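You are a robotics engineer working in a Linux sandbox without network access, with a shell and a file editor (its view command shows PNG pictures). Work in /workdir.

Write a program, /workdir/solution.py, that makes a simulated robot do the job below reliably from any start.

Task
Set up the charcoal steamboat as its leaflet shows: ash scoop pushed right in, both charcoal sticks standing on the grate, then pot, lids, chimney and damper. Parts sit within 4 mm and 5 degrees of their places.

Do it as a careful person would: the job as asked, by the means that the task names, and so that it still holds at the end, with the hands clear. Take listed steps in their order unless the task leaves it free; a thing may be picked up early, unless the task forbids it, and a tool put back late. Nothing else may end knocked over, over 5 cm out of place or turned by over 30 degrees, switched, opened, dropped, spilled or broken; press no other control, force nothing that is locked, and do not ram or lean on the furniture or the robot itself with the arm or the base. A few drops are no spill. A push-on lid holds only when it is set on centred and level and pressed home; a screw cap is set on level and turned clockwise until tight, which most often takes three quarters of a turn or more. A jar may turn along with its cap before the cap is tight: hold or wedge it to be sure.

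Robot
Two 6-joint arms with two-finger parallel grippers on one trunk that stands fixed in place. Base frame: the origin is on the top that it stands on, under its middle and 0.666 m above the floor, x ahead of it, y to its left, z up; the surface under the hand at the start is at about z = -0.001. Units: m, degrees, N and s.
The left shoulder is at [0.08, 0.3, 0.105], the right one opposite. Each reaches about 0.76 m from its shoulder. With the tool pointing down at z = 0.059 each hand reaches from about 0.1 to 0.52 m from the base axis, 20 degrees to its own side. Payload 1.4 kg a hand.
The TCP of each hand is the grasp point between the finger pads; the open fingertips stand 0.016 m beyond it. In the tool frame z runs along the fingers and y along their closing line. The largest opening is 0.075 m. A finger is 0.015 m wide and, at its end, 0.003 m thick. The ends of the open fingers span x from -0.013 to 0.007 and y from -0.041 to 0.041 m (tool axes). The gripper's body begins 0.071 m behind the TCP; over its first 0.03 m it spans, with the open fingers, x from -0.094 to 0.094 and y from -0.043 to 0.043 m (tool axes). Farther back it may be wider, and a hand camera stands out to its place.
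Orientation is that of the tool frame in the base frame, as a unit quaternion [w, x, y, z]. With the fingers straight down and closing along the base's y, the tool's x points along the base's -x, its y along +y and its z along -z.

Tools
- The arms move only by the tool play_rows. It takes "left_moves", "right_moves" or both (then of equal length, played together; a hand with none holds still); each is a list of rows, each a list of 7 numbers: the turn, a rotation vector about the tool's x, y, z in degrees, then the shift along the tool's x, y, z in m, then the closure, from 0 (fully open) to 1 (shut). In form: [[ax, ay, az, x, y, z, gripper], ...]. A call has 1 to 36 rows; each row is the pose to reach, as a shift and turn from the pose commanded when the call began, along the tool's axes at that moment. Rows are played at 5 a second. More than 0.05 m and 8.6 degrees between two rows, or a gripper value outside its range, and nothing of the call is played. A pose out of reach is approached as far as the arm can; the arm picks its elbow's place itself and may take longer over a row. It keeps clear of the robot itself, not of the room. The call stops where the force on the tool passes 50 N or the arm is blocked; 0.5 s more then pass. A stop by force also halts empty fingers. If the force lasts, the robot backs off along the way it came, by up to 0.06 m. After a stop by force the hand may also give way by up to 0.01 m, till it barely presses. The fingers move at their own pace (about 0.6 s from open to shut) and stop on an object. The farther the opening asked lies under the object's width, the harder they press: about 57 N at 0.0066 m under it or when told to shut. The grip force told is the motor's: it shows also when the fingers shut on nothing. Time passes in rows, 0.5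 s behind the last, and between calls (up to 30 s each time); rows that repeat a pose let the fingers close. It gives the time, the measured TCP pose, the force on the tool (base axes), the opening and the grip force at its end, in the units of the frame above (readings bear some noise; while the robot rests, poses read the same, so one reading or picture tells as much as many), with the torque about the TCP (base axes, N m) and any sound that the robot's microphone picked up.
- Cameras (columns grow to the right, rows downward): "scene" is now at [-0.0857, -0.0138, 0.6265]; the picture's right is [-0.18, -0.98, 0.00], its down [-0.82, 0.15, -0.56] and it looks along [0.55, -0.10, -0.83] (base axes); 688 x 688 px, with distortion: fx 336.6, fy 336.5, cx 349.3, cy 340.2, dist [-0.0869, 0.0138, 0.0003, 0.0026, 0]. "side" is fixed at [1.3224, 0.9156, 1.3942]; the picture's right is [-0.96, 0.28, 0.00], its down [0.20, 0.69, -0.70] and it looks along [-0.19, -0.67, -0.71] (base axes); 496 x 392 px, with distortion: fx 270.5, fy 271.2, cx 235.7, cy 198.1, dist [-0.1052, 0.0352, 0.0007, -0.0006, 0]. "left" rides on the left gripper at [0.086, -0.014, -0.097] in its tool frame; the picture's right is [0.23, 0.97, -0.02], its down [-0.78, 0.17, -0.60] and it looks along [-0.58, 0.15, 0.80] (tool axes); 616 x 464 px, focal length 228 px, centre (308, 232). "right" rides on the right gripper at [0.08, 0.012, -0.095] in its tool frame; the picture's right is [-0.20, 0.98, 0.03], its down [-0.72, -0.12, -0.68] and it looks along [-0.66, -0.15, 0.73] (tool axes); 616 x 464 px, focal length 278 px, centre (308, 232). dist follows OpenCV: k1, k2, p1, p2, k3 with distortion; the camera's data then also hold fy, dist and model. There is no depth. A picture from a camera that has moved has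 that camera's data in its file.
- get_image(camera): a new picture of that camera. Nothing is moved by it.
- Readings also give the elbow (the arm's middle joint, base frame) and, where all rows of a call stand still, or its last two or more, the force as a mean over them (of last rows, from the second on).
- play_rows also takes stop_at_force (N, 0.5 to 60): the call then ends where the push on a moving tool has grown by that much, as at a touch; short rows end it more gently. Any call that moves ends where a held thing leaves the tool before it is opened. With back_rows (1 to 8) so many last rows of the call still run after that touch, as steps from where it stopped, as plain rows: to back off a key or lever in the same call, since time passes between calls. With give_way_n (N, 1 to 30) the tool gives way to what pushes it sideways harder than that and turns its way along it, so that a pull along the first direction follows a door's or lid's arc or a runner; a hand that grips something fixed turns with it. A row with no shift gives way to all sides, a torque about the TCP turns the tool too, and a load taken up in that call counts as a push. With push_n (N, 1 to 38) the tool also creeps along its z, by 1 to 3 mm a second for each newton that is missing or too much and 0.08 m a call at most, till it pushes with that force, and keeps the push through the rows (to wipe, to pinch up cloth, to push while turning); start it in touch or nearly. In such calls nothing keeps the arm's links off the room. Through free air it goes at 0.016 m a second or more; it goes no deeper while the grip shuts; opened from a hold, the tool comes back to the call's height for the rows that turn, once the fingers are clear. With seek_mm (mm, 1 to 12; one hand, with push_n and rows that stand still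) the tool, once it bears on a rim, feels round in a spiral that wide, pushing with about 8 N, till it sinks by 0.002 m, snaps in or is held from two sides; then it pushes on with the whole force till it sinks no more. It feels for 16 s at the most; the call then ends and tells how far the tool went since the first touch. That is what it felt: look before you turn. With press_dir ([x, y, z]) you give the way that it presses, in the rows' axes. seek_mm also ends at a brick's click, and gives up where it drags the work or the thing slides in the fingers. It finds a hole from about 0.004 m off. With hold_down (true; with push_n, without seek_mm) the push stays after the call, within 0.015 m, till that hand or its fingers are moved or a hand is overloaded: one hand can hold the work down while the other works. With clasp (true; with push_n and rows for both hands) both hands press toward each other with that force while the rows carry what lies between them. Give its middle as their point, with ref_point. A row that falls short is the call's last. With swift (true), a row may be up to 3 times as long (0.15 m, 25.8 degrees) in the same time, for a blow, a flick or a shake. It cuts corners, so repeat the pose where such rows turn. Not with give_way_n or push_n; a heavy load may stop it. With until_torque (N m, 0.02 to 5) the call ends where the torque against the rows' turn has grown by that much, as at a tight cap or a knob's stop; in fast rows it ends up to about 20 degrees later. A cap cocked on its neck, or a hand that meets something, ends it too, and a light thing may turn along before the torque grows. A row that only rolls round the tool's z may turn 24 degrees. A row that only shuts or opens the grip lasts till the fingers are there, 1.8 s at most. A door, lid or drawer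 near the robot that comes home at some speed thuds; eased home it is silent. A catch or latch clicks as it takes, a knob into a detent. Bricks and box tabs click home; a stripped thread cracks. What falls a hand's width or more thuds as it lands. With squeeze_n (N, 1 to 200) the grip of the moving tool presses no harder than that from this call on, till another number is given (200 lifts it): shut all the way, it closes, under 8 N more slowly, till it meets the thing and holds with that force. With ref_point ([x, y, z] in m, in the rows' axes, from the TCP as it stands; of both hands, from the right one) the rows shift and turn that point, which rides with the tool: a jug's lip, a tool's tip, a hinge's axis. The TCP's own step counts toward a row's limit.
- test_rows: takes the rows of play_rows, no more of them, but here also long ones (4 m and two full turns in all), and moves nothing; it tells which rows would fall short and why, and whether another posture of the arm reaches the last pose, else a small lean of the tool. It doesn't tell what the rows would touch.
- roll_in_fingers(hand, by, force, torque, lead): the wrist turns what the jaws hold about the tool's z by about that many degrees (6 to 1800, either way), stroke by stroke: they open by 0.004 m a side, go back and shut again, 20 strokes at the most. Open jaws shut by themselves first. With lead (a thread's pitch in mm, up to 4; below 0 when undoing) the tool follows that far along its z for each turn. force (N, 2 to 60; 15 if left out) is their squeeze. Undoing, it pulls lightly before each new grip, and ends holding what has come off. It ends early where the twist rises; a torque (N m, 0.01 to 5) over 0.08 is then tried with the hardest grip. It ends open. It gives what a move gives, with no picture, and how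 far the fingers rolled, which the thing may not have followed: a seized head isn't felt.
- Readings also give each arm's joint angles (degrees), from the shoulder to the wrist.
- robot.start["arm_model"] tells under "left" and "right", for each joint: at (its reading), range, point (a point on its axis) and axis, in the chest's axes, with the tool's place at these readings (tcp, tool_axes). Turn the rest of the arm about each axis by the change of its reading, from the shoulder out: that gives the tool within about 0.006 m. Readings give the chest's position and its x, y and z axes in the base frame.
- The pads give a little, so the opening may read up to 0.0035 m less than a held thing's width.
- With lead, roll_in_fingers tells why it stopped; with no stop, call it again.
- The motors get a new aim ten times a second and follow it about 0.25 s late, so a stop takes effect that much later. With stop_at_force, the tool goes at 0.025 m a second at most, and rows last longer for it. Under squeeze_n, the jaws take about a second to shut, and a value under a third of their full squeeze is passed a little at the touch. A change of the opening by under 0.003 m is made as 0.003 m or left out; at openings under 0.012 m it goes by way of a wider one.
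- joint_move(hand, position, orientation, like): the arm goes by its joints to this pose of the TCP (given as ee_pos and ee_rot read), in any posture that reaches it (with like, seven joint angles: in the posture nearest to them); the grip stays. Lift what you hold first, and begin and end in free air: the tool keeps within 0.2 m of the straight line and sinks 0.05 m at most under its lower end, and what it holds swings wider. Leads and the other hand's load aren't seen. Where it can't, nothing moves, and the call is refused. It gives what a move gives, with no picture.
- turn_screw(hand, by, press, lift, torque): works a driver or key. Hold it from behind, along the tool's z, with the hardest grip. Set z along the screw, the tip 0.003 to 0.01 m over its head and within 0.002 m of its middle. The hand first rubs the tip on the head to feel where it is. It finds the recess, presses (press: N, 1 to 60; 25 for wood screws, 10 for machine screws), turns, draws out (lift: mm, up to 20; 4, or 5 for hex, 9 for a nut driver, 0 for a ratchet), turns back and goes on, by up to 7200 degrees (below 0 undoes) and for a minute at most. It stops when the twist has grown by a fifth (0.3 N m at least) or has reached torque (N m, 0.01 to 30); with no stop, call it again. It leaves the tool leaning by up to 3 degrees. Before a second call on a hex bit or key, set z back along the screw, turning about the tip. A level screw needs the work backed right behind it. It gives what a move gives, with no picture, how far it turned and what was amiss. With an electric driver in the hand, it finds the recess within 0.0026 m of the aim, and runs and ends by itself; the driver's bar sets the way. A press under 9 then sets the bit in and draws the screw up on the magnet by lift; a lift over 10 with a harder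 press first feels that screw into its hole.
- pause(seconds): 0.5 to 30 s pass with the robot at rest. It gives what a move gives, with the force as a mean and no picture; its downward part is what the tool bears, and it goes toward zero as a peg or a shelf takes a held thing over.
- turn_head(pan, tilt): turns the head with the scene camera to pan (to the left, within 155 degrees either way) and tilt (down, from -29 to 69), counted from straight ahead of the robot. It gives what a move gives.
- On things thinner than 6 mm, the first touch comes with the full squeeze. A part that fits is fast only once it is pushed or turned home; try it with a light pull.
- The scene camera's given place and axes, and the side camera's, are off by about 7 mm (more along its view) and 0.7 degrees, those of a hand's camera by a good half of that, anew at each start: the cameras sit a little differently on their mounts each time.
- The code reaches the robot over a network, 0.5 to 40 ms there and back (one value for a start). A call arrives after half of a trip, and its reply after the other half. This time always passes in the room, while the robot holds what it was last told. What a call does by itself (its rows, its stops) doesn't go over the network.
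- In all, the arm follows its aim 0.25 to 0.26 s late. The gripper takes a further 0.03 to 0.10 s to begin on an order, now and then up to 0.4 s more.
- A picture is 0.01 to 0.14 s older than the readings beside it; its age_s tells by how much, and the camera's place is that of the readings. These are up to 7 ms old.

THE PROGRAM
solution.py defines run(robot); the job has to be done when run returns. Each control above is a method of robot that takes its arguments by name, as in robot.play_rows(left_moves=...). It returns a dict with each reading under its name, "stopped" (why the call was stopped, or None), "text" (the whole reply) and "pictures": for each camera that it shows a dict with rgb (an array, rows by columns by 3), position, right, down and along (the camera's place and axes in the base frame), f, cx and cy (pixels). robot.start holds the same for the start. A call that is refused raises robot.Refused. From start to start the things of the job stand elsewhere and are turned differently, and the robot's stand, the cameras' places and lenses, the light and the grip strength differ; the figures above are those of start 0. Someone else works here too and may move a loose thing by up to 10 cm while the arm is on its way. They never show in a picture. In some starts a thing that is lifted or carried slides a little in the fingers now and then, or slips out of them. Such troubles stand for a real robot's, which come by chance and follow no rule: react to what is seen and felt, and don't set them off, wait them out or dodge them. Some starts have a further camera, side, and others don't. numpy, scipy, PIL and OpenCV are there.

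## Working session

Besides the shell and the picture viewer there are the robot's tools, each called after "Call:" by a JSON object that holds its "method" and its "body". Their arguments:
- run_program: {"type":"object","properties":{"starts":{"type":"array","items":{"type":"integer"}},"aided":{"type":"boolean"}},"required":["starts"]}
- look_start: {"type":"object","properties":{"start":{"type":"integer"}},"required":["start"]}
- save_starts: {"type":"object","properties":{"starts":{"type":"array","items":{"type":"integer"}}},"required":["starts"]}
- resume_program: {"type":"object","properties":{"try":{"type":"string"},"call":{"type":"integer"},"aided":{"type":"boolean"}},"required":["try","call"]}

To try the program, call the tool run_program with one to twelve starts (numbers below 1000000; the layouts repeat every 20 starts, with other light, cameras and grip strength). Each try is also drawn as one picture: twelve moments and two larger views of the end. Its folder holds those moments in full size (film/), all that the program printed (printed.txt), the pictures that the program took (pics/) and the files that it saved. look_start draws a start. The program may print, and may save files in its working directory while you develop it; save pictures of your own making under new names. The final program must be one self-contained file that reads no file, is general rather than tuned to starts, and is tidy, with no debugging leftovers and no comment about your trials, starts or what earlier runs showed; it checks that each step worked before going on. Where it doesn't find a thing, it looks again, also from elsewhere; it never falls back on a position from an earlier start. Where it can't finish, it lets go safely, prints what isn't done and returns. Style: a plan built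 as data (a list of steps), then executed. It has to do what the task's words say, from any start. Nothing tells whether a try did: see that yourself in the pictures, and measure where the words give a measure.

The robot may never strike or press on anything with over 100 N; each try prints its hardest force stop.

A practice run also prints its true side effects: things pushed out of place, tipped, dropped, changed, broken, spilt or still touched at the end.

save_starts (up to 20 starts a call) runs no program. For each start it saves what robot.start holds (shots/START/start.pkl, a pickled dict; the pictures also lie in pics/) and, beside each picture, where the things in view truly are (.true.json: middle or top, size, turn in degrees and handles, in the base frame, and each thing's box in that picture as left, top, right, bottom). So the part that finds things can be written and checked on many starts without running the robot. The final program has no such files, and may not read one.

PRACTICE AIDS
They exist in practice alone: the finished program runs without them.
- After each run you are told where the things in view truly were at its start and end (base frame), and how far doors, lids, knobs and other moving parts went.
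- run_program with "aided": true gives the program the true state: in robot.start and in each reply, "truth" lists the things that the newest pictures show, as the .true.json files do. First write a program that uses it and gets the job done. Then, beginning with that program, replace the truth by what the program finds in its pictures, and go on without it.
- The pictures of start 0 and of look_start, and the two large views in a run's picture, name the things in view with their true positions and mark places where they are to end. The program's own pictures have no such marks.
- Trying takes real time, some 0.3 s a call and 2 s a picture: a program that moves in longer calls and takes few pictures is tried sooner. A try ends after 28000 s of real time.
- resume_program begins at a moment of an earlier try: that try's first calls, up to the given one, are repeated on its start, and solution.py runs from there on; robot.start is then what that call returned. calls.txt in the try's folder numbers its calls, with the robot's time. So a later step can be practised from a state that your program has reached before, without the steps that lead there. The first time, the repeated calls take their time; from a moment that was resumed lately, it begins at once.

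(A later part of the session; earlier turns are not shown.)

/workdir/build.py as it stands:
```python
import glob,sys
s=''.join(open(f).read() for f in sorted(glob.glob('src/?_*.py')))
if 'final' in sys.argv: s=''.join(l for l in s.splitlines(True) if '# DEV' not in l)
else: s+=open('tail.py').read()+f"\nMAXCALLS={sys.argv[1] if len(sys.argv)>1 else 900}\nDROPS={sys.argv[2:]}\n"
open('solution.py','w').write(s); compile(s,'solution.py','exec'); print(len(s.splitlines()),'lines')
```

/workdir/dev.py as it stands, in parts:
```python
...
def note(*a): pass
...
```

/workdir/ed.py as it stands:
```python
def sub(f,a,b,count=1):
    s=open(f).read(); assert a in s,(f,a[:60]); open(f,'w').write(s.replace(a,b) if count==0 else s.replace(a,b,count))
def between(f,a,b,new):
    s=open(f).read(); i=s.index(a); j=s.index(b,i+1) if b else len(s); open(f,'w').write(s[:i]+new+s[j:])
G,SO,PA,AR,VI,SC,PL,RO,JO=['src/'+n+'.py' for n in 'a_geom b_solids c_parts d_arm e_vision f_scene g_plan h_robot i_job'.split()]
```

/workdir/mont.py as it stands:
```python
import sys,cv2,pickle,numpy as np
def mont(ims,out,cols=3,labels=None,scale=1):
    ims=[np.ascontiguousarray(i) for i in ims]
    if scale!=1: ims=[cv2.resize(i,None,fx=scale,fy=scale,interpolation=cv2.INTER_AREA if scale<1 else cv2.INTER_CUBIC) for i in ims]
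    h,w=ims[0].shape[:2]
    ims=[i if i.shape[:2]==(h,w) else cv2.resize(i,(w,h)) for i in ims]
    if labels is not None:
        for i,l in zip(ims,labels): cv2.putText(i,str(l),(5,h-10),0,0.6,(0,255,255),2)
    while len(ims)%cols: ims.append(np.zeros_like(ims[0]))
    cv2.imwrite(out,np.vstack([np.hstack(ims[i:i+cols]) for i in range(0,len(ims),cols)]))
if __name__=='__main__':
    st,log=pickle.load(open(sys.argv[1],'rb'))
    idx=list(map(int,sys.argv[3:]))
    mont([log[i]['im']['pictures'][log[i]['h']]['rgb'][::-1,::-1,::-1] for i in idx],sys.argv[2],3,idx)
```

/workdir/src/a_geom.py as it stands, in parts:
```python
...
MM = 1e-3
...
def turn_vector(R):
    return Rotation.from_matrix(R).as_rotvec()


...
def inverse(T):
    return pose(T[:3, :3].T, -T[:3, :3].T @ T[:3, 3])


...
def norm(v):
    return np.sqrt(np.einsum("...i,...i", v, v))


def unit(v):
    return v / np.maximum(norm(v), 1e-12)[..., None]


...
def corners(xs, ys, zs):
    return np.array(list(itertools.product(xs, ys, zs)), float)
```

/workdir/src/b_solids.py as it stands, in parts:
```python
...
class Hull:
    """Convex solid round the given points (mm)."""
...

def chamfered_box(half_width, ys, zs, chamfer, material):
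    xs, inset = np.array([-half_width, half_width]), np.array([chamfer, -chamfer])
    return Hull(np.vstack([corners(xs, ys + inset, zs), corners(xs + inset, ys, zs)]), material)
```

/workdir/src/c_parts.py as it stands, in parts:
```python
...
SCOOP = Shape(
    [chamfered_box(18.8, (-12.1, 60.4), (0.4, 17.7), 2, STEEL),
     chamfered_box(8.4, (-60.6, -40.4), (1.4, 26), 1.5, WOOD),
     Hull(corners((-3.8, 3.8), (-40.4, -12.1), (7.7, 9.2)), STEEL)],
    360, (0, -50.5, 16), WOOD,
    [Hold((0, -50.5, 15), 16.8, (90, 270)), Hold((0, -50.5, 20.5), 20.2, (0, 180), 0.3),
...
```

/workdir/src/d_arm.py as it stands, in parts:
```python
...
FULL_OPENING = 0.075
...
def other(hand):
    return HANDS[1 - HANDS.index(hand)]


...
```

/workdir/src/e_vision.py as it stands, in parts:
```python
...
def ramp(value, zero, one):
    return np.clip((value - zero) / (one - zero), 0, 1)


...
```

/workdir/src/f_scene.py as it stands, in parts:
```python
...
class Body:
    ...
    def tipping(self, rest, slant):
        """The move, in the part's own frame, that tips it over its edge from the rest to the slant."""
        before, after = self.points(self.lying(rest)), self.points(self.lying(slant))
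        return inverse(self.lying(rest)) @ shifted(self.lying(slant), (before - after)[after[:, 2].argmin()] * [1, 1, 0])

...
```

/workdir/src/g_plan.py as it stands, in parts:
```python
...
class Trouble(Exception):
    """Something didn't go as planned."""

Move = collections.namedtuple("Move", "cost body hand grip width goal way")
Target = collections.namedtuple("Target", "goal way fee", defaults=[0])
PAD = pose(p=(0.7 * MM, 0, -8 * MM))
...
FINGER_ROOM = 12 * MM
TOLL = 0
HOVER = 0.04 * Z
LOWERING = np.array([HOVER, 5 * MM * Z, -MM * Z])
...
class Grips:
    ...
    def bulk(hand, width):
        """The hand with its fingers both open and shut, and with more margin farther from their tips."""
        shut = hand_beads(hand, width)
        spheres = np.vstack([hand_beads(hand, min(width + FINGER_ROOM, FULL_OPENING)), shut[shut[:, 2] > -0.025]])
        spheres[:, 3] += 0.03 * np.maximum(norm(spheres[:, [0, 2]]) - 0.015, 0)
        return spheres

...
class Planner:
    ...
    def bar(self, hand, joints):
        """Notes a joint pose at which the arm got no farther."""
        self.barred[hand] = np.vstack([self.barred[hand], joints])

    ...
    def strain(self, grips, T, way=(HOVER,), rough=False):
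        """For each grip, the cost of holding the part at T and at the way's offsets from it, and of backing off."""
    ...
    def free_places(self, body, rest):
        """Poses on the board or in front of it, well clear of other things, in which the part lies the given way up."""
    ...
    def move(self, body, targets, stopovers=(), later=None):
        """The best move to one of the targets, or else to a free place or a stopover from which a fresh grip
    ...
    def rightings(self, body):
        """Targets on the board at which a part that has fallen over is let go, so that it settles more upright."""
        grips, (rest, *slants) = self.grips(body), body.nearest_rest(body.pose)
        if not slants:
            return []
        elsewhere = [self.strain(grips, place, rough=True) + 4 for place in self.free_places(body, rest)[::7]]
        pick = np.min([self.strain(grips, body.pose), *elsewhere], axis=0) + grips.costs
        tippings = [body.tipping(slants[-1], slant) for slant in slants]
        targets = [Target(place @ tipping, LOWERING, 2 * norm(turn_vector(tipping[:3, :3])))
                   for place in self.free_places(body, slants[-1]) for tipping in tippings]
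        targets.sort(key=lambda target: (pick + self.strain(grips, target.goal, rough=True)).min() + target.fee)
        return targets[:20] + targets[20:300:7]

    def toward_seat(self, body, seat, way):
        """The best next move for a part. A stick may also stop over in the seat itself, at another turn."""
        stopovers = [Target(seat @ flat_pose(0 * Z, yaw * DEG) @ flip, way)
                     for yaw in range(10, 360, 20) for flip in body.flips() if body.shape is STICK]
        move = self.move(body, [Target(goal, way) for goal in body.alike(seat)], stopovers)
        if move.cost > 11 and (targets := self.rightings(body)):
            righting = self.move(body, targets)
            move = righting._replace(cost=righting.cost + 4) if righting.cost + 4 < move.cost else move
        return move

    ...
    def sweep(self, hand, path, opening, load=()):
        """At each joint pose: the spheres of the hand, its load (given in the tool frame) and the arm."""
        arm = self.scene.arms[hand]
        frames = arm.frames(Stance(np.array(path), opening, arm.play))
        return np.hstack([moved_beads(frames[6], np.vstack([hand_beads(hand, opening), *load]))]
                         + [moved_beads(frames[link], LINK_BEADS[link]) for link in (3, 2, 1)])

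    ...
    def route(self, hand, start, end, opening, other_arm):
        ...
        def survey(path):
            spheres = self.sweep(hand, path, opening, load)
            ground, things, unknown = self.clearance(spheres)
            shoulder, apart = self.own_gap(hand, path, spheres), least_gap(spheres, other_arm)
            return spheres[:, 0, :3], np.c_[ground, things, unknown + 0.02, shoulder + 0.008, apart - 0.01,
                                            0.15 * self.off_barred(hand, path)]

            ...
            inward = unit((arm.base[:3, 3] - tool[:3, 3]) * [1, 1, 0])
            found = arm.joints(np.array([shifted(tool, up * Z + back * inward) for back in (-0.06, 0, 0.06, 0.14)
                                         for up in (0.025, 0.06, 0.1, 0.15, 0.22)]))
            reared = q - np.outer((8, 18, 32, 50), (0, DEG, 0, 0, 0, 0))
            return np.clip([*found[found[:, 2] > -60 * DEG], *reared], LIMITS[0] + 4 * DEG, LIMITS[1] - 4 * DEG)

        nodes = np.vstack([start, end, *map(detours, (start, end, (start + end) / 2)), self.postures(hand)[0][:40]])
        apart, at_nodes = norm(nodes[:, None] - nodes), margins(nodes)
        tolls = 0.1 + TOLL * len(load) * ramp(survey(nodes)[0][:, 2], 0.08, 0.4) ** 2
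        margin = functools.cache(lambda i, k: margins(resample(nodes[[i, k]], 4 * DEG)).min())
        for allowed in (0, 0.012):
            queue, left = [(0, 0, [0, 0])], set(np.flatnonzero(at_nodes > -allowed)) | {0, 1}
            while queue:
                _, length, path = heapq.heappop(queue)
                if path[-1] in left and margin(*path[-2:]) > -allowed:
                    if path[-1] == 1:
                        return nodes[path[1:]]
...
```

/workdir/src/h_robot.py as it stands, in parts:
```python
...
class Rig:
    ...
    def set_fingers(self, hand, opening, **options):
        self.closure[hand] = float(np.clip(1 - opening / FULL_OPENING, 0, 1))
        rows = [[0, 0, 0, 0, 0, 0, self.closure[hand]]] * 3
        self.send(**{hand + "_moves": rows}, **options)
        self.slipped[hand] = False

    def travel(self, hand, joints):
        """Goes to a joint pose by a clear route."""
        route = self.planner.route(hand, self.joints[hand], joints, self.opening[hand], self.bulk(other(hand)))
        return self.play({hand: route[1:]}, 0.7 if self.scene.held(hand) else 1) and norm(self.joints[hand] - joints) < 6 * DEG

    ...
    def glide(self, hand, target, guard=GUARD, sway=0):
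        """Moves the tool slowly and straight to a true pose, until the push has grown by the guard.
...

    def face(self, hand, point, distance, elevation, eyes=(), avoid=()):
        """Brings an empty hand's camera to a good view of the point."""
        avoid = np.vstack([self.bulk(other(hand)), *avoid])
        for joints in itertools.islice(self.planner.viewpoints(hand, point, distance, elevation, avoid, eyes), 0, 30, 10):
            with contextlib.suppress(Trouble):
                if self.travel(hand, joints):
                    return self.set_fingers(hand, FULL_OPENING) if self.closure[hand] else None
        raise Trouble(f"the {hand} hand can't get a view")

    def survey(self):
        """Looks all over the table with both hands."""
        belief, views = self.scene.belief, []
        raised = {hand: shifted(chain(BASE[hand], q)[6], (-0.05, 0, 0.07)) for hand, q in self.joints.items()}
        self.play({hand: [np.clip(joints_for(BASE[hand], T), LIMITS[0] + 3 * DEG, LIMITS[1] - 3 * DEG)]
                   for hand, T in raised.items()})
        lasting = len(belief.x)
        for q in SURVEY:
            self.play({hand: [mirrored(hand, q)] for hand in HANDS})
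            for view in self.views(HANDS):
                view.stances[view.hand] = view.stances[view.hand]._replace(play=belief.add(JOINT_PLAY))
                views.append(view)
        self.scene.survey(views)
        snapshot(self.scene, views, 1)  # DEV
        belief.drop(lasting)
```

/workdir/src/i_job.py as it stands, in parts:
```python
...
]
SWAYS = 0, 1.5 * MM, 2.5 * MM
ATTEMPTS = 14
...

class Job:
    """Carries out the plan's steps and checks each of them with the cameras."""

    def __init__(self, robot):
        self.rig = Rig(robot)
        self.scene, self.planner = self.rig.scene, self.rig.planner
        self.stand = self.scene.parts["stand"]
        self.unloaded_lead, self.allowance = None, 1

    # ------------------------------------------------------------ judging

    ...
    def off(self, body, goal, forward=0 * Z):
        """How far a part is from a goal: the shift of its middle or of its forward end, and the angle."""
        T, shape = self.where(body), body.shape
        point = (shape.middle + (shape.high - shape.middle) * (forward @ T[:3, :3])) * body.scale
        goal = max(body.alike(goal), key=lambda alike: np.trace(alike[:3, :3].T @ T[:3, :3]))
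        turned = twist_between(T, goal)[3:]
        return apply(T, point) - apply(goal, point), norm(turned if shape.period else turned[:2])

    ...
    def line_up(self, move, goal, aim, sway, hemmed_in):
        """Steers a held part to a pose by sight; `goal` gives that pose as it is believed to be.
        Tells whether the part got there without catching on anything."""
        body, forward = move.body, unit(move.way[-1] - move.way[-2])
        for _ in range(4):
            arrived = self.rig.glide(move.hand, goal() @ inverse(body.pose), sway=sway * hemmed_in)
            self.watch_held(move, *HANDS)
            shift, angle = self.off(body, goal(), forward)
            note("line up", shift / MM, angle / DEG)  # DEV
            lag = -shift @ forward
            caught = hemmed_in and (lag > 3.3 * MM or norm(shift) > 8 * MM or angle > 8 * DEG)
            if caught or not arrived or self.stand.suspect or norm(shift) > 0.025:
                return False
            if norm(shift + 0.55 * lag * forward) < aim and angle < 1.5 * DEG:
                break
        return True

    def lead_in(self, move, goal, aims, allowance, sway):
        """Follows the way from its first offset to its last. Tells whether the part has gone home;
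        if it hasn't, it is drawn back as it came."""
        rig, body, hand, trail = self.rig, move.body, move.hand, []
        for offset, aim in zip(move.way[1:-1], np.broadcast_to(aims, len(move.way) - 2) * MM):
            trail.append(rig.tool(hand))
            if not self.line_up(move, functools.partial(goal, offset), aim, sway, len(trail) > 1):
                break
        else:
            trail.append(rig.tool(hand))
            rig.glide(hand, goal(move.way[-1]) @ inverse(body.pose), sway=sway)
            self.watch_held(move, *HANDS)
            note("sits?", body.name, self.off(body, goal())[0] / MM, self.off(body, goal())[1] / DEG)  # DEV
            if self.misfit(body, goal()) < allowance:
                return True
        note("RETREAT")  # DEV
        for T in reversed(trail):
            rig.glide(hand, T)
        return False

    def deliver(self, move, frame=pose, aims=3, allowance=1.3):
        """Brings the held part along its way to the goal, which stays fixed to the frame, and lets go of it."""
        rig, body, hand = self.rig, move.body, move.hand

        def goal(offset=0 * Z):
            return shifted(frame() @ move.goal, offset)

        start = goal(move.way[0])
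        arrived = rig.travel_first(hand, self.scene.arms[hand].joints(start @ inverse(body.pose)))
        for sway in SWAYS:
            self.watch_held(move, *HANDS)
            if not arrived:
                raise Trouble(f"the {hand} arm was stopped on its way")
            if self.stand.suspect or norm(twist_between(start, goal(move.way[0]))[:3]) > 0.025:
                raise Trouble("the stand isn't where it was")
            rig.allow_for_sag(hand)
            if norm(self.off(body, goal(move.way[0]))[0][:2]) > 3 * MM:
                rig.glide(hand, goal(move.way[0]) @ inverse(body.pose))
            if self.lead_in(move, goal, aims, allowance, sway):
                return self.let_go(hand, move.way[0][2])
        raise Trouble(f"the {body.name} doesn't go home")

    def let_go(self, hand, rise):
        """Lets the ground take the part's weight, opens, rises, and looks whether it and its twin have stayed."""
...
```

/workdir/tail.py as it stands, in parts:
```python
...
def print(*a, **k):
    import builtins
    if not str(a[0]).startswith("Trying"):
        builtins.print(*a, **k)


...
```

```bash
cd /workdir && cat > e1.py <<'E'
from ed import *
sub(PL,"TOLL = 0\n",""); sub(PL,"TOLL * len","4 * len")
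between(PL,"        tippings = [body.tipping(","    def toward_seat",'''        tippings, targets = [body.tipping(slants[-1], slant) for slant in slants], []
        for place in self.free_places(body, slants[-1]):
            fee = (self.strain(grips, place, rough=True) + grips.costs).min() + 6 * ramp(place[0, 3], 0.22, 0.1)
            targets += [Target(place @ T, LOWERING, fee + 2 * norm(turn_vector(T[:3, :3]))) for T in tippings if fee < 9]
        targets.sort(key=lambda target: (pick + self.strain(grips, target.goal, rough=True)).min() + target.fee)
        return targets[:20] + targets[20:300:7]

''')
between(RO,"    def face(self","    def survey(self)",'''    def face(self, hand, point, distance, elevation, eyes=(), sweep=()):
        """Brings an empty hand's camera to a good view of the point, clear of the other arm's coming sweep,
        or at least of that sweep's end."""
        for stretch in (sweep, sweep[-3:]):
            avoid = np.vstack([self.bulk(other(hand)), *stretch])
            viewpoints = self.planner.viewpoints(hand, point, distance, elevation, avoid, eyes)
            for joints in itertools.islice(viewpoints, 0, 30, 10):
                with contextlib.suppress(Trouble):
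                    if self.travel(hand, joints):
                        return self.set_fingers(hand, FULL_OPENING) if self.closure[hand] else None
        raise Trouble(f"the {hand} hand can't get a view")

''')
sub(JO,"SWAYS = 0, 1.5 * MM, 2.5 * MM","SWAYS = 0, 1.5 * MM, 1.5 * MM, 2.5 * MM")
sub(JO,'''

class Job:''','''

def sidestep(catches, forward):
    """A small level offset across the way that keeps off those at which a part has caught."""
    offsets = corners(*[np.arange(-3, 3.1, 0.25) * MM] * 2, [0])
    across = np.diag([1, 1, 0]) @ (np.eye(3) - np.outer(forward, forward)) @ np.diag([1, 1, 0])
    odds = np.exp(-0.5 * (norm(offsets) / (1.5 * MM)) ** 2)
    for catch in catches:
        odds *= ramp(norm((offsets - catch) @ across), -0.5 * MM, 2.5 * MM)
    return offsets[odds.argmax()]


class Job:''')
sub(PL,'Move = collections.namedtuple("Move", "cost body hand grip width goal way")\n','''class Move(collections.namedtuple("Move", "cost body hand grip width goal way")):
    """A part, how it is held, and where it goes along which offsets."""

    @property
    def forward(self):
        return unit(self.way[-1] - self.way[-2])


''')
sub(JO,"body, forward = move.body, unit(move.way[-1] - move.way[-2])","body, forward = move.body, move.forward")
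sub(JO,'''    def lead_in(self, move, goal, aims, allowance, sway):
        """Follows the way from its first offset to its last. Tells whether the part has gone home;
        if it hasn't, it is drawn back as it came."""
        rig, body, hand, trail = self.rig, move.body, move.hand, []
        for offset, aim in zip(move.way[1:-1], np.broadcast_to(aims, len(move.way) - 2) * MM):''','''    def lead_in(self, move, goal, aims, allowance, sway, catches):
        """Follows the way from its first offset to its last. Tells whether the part has gone home;
        if it hasn't, its offset is added to the catches and it is drawn back as it came."""
        rig, body, hand, trail = self.rig, move.body, move.hand, []
        way = move.way + sidestep(catches, move.forward)
        for offset, aim in zip(way[1:-1], np.broadcast_to(aims, len(way) - 2) * MM):''')
sub(JO,"rig.glide(hand, goal(move.way[-1]) @ inverse(body.pose), sway=sway)","rig.glide(hand, goal(way[-1]) @ inverse(body.pose), sway=sway)")
sub(JO,'''        note("RETREAT")  # DEV
''','''        catches.append(self.off(body, goal(), move.forward)[0])
        note("RETREAT", catches[-1] / MM, sidestep(catches, move.forward) / MM)  # DEV
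''')
sub(JO,"        start = goal(move.way[0])\n","        start, catches = goal(move.way[0]), []\n")
sub(JO,'''allowance, sway):
                return self.let_go(hand, move.way[0][2])
''','''allowance, sway, catches):
                return self.let_go(hand, move.way[0][2])
        self.planner.bar(hand, self.scene.arms[hand].joints(goal() @ inverse(body.pose)))
''')
between(SO,"\n\n\ndef chamfered_box",None,'''

def chamfered_box(half_width, ys, zs, chamfer, material):
    """A box whose upright and lower edges are cut off."""
    xs, inset, walls = np.array([-half_width, half_width]), np.array([chamfer, -chamfer]), (zs[0] + chamfer, zs[1])
    return Hull(np.vstack([corners(xs, ys + inset, walls), corners(xs + inset, ys, walls),
                           corners(xs + inset, ys + inset, zs[:1])]), material)
''')
E
python e1.py; python - <<'E'
from dev import *
f=unit(np.array([.1,16.5,-1.5]))
for c in ([],[[1.2,-60,0]],[[1.2,-60,0],[-.5,-60,-1]],[[.3,-60,0],[-.5,-60,-1],[-1.5,-60,0]]): print(sidestep(np.array(c)*MM,f)/MM)
for c in ([[1.2,.3,15]],[[1.2,.3,15],[-.3,-1,15]],[[0,0,9]]): print(sidestep(np.array(c)*MM,-Z)/MM)
print(SCOOP.low/MM,SCOOP.high/MM)
E
cat t18.py
```

```text
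[0. 0. 0.]
[-0.75  0.    0.  ]
[-1.25  0.    0.  ]
[2. 0. 0.]
[-0.75 -0.25  0.  ]
[-1.  1.  0.]
[-1.25 -0.25  0.  ]
[-18.8 -60.6   0.4] [18.8 60.4 26. ]
from dev import *
np.set_printoptions(precision=1)
KINDS=sys.argv[1].split(','); VERB='-v' in sys.argv; RUNS=[a for a in sys.argv[2:] if a[0]!='-'] or ['010_start20','010_start21','014_start22','014_start23','014_start24','014_start25','014_start29']
if os.environ.get('X'): exec(os.environ['X'])
class FakeRig:
    def look(s,*h): s.scene.track(s.v); return s.v
    def tool(s,h): return s.scene.arms[h].frames(s.v[0].stances[h])[6]
def work(run):
    R=Run(run); sc=None; out=[]; txt=[]
    def true(kind,call,near):
        for n,k,r in R.log[call::-1]+[(0,0,R.start)]:
            ts=[t for t in r.get('truth') or [] if t['name'].endswith(kind) and norm(t['centre']-near)<.04]
            if ts: return min(ts,key=lambda t:norm(t['centre']-near))
    for i,s in enumerate(R.snaps):
        if s[0]!=0: continue
        held=[n for n,b in s[2].parts.items() if b.holder and b.known and n.split()[-1] in KINDS]
        if not held and sc is None: continue
        fresh,views=R.snap(i)
        if sc is None: sc=fresh; body=sc.parts[held[0]]; job=Job.__new__(Job); job.rig=FakeRig(); job.scene=job.rig.scene=sc; job.stand=sc.parts['stand']; sc.parts['pot'].doubt(spread(.5,.1,2,.3))
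        else:
            for h in HANDS:
                kept=.98*np.exp(-norm(views[0].stances[h].joints-last[h].joints)/(70*DEG)); sc.belief.fade(sc.arms[h].play,kept,JOINT_PLAY*np.sqrt(1-kept**2))
        if not held:
            if job.where(body)[2,3]<.03 and body.shape is not SCOOP or not fresh.parts[body.name].known: sc=None; continue
            job.released(body) if hasattr(job,'released') else body.assume(job.where(body),spread(1.2,1.5,2))
        last=views[0].stances; job.rig.v=views; job.rig.opening={h:1 for h in HANDS}
        if i>int(os.environ.get('END',999)): break
        if held: job.watch_held(body,0,*HANDS)
        else: sc.confirm(job.rig.look(),body,spread(3,4,4))
        ref=sc.parts['pot' if body.shape in(LID,CHIMNEY) else 'chimney' if body.shape is DAMPER else 'stand']; T=job.where(body); m=apply(T,body.shape.middle*body.scale)
        tr=true(ref.name,views[-1].call,ref.middle); ts=true('stand',views[-1].call,job.stand.middle)
        tb=tr and true(body.name.split()[-1],views[-1].call,m+tr['centre']-ref.middle)
        if len(views)==2 and tb:
            dy=ts['yaw']*DEG-yaw_of(job.stand.pose)
            e=(turn(Z*dy)@(m-ref.middle)-(np.array(tb['centre'])-tr['centre']))/MM
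            ey=wrap(yaw_of(T)+dy-tb['yaw']*DEG,body.shape.period)/DEG if body.shape.period else 0
            et=min(tilt_of(T)/DEG,180-tilt_of(T)/DEG)-min(tb['tilt'],180-tb['tilt'])
            out.append((body.name.split()[-1],bool(held),np.r_[norm(e[:2]),e[2],ey,et])); txt.append(f'{run[-2:]} {i} {body.name} {"held" if held else "free"} {e} {ey:.1f} {et:.1f} s{sc.support(views,body)[0]:.2f}')
            if os.environ.get('SHOW')==str(i): mont([crop(sc,v,ref.name,margin=1.1) for v in views],'v/a.png',2,['l','r'],1)
        if not held: sc=None
    return out,txt
if __name__=='__main__':
    import multiprocessing as mp
    res=mp.Pool(2).map(work,RUNS,1); out=[o for r in res for o in r[0]]; txt=[o for r in res for o in r[1]]
    for o,t in zip(out,txt):
        if VERB or ('-b' in sys.argv and np.abs(o[2]).max()>3): print(t)
    for k in KINDS:
        for h in(True,False):
            E=np.array([o[2] for o in out if o[:2]==(k,h)])
            if len(E): print(k,'held' if h else 'free',len(E),'rms xy z yaw tilt',np.sqrt((E**2).mean(0)).round(2).tolist(),'mean z %.1f'%E[:,1].mean(),'max',np.abs(E).max(0))
```

```bash
cd /workdir && sed -i 's/job.rig.opening={h:1 for h in HANDS}/job.rig.opening={h:1 for h in HANDS}; job.rig.slipped={h:0 for h in HANDS}/; s/job.watch_held(body,0,\*HANDS)/job.watch_held(Move(0,body,body.holder,0,.02,0,0),*HANDS)/' t18.py && RUNS="017_start29 016_start28 016_start35 016_start36 016_start37 016_start38 016_start39 016_start24 017_start20 017_start22 017_start26" && time python t18.py scoop $RUNS; X='
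def cb(half_width, ys, zs, chamfer, material):
    xs, inset = np.array([-half_width, half_width]), np.array([chamfer, -chamfer])
    return Hull(np.vstack([corners(xs, ys + inset, zs), corners(xs + inset, ys, zs)]), material)
SCOOP.solids[:2]=cb(18.8, (-12.1, 60.4), (0.4, 17.7), 2, STEEL),cb(8.4, (-60.6, -40.4), (1.4, 26), 1.5, WOOD)' python t18.py scoop $RUNS;  X='
cb=chamfered_box
SCOOP.solids[:2]=cb(19, (-12.3, 60.6), (0, 17.8), 2, STEEL),cb(8.4, (-60.6, -40.4), (0.3, 26), 1.5, WOOD)' python t18.py scoop $RUNS
```

```text
scoop held 182 rms xy z yaw tilt [0.88, 1.25, 0.56, 1.19] mean z -1.0 max [1.8 2.4 1.5 3. ]
scoop free 15 rms xy z yaw tilt [0.68, 0.43, 0.45, 0.86] mean z -0.2 max [1.6 0.8 1.1 1.7]
scoop held 182 rms xy z yaw tilt [0.78, 0.92, 0.45, 0.99] mean z -0.6 max [1.8 2.1 1.2 2.8]
scoop free 15 rms xy z yaw tilt [0.63, 0.37, 0.4, 0.63] mean z -0.2 max [1.2 0.8 1.2 1.4]
scoop held 182 rms xy z yaw tilt [0.78, 1.04, 0.46, 1.02] mean z -0.8 max [1.7 2.1 1.2 2.5]
scoop free 15 rms xy z yaw tilt [0.67, 0.53, 0.42, 0.68] mean z -0.4 max [1.4 1.1 1.2 1.4]
real	1m25.984s
user	2m40.299s
sys	0m1.488s
```

```bash
cd /workdir && cp old/src_017/b_solids.py src/ && python - <<'E'
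from ed import *
sub(SO,"\n\n\n\ndef chamfered_box","\n\n\ndef chamfered_box")
E
RUNS="017_start29 016_start28 016_start35 016_start36 016_start37 016_start38 016_start39 016_start24 017_start20 017_start22 017_start26"; for v in "18.4, (-11.8, 60.1), (0.4, 17.7)" "18.8, (-12.1, 60.4), (0.4, 17.2)" "19.2, (-12.4, 60.7), (0.4, 17.7)" "18.8, (-12.1, 60.4), (0.4, 18.2)"; do echo $v; X="SCOOP.solids[0]=chamfered_box($v,2,STEEL)" python t18.py scoop $RUNS; done
```

```text
18.4, (-11.8, 60.1), (0.4, 17.7)
scoop held 182 rms xy z yaw tilt [0.74, 0.91, 0.46, 1.06] mean z -0.6 max [1.8 1.9 1.4 2.9]
scoop free 15 rms xy z yaw tilt [0.54, 0.51, 0.48, 0.74] mean z -0.1 max [1.3 1.4 1.3 1.4]
18.8, (-12.1, 60.4), (0.4, 17.2)
scoop held 182 rms xy z yaw tilt [0.85, 0.84, 0.5, 1.01] mean z -0.5 max [1.7 1.8 1.2 2.6]
scoop free 15 rms xy z yaw tilt [0.61, 0.29, 0.43, 0.86] mean z -0.0 max [1.2 0.6 1.2 1.5]
19.2, (-12.4, 60.7), (0.4, 17.7)
scoop held 182 rms xy z yaw tilt [0.99, 1.16, 0.54, 0.78] mean z -0.8 max [4.8 6.  1.3 2.7]
scoop free 15 rms xy z yaw tilt [0.77, 1.3, 0.37, 0.98] mean z -0.6 max [1.6 4.7 1.1 2.2]
18.8, (-12.1, 60.4), (0.4, 18.2)
scoop held 182 rms xy z yaw tilt [0.69, 1.07, 0.46, 0.95] mean z -0.9 max [1.8 2.3 1.4 2.9]
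scoop free 15 rms xy z yaw tilt [0.67, 0.52, 0.38, 0.63] mean z -0.4 max [1.3 1.1 1.3 1.2]
```

```bash
cd /workdir && timeout 560 python mock.py 20 21 22 23 24 25 26 27 28 29 30 31
```

```text
== 20 sc:r-0/2v3 gr:r10/0v9 st:l45/3v0 st:l30/2v1 po:l30/0v2 li:r20/0v1 li:r-10/2v14 li:r20/0v2 ch:r40/1v2 da:r30/2v1 318s sim 53s
== 21 sc:r10/2v2 gr:l10/0v1 st:l30/2v1 st:l20/1v1 po:l30/0v2 li:r20/2v1 li:r40/3v2 ch:r40/0v1 da:l50/4v1 302s sim 59s
== 22 sc:r20/2v2 gr:l20/0v1 st:l20/2v1 st:l20/2v1 po:l30/0v3 li:r20/1v1 li:r30/1v2 ch:r45/1v2 da:l50/2v1 283s sim 39s
== 23 sc:l-10/2v11 gr:l10/0v1 st:l30/2v1 st:l45/2v2 po:l30/0v3 li:l30/1v14 li:l30/1v2 ch:l40/0v2 da:r50/4v0 313s sim 41s
== 24 sc:r30/2v1 gr:l20/0v1 st:l20/2v1 st:l65/4v2 po:l30/0v2 li:r20/0v1 li:r20/0v3 ch:r40/1v1 da:r50/4v0 271s sim 73s
== 25 sc:r-0/4v2 sc:r10/2v2 gr:l20/0v1 st:l20/1v0 st:l20/4v1 po:l30/0v2 li:r30/0v1 li:r50/1v4 ch:r45/1v3 da:l-25/4v7 da:l45/1v1 355s sim 87s
== 26 sc:r-0/2v4 gr:l20/0v1 st:l20/2v1 st:l65/3v1 po:l30/0v2 li:r30/0v1 li:r30/1v2 ch:r40/0v2 da:r50/4v1 292s sim 64s
== 28 sc:r20/3v3 sc:r20/1v2 gr:l20/0v1 st:l20/2v1 st:l20/1v1 po:l30/0v2 li:r30/1v1 li:r-10/3v7 li:l30/0v3 ch:r45/1v0 da:l40/2v0 352s sim 55s
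== 27 sc:l-0/2v11 gr:l10/0v2 st:l-0/2v3 st:l10/2v2 da:r30/3v3 po:l20/0v2 li:r20/0v1 li:r10/3v3 li:l20/0v8 ch:l40/1v4 da:l30/2v9 356s sim 109s
== 30 sc:r20/2v2 gr:l20/0v1 st:l30/2v1 st:l40/2v1 po:l40/1v2 li:r40/1v1 li:r30/0v2 ch:r40/0v1 da:r40/1v1 287s sim 46s
== 29 sc:r20/2v2 gr:r20/0v8 st:l30/2v1 st:l65/9v2 po:l40/1v3 li:r30/0v0 li:r30/1v2 ch:r50/1v2 da:r45/2v1 291s sim 83s
== 31 sc:r-0/3v5 gr:l20/0v1 st:l50/2v1 st:l65/5v1 po:l40/0v3 li:r30/1v0 li:r30/0v2 ch:r45/1v3 da:r50/2v1 294s sim 40s
```

```bash
cd /workdir && timeout 560 python mock2.py su,s1,gr,cs 21 22 2>&1 | cut -c1-200; python build.py 800
```

```text
su 21 d149 pick0 sc:r-75/9v9@70 sc:r45/2v1 8s
su 22 d175 pick0 sc:r-60/10v1@70 sc:r10/3v3 11s
s1 21 d158 pick0 sc:r30/10v4 sc:l50/3v3 12s
s1 22 d175 pick0 sc:l50/3v9 2s
gr 21 d124 pick3 gr:r30/13v1@38 gr:r20/0v1 33s
gr 22 d148 pick3 gr:l-0/13v1@38 gr:l20/0v1 34s
cs 21 d271 pick0 ch:r70/3v1 7s
cs 22 d137 pick6 ch:r-65/8v1 6s
2064 lines
```

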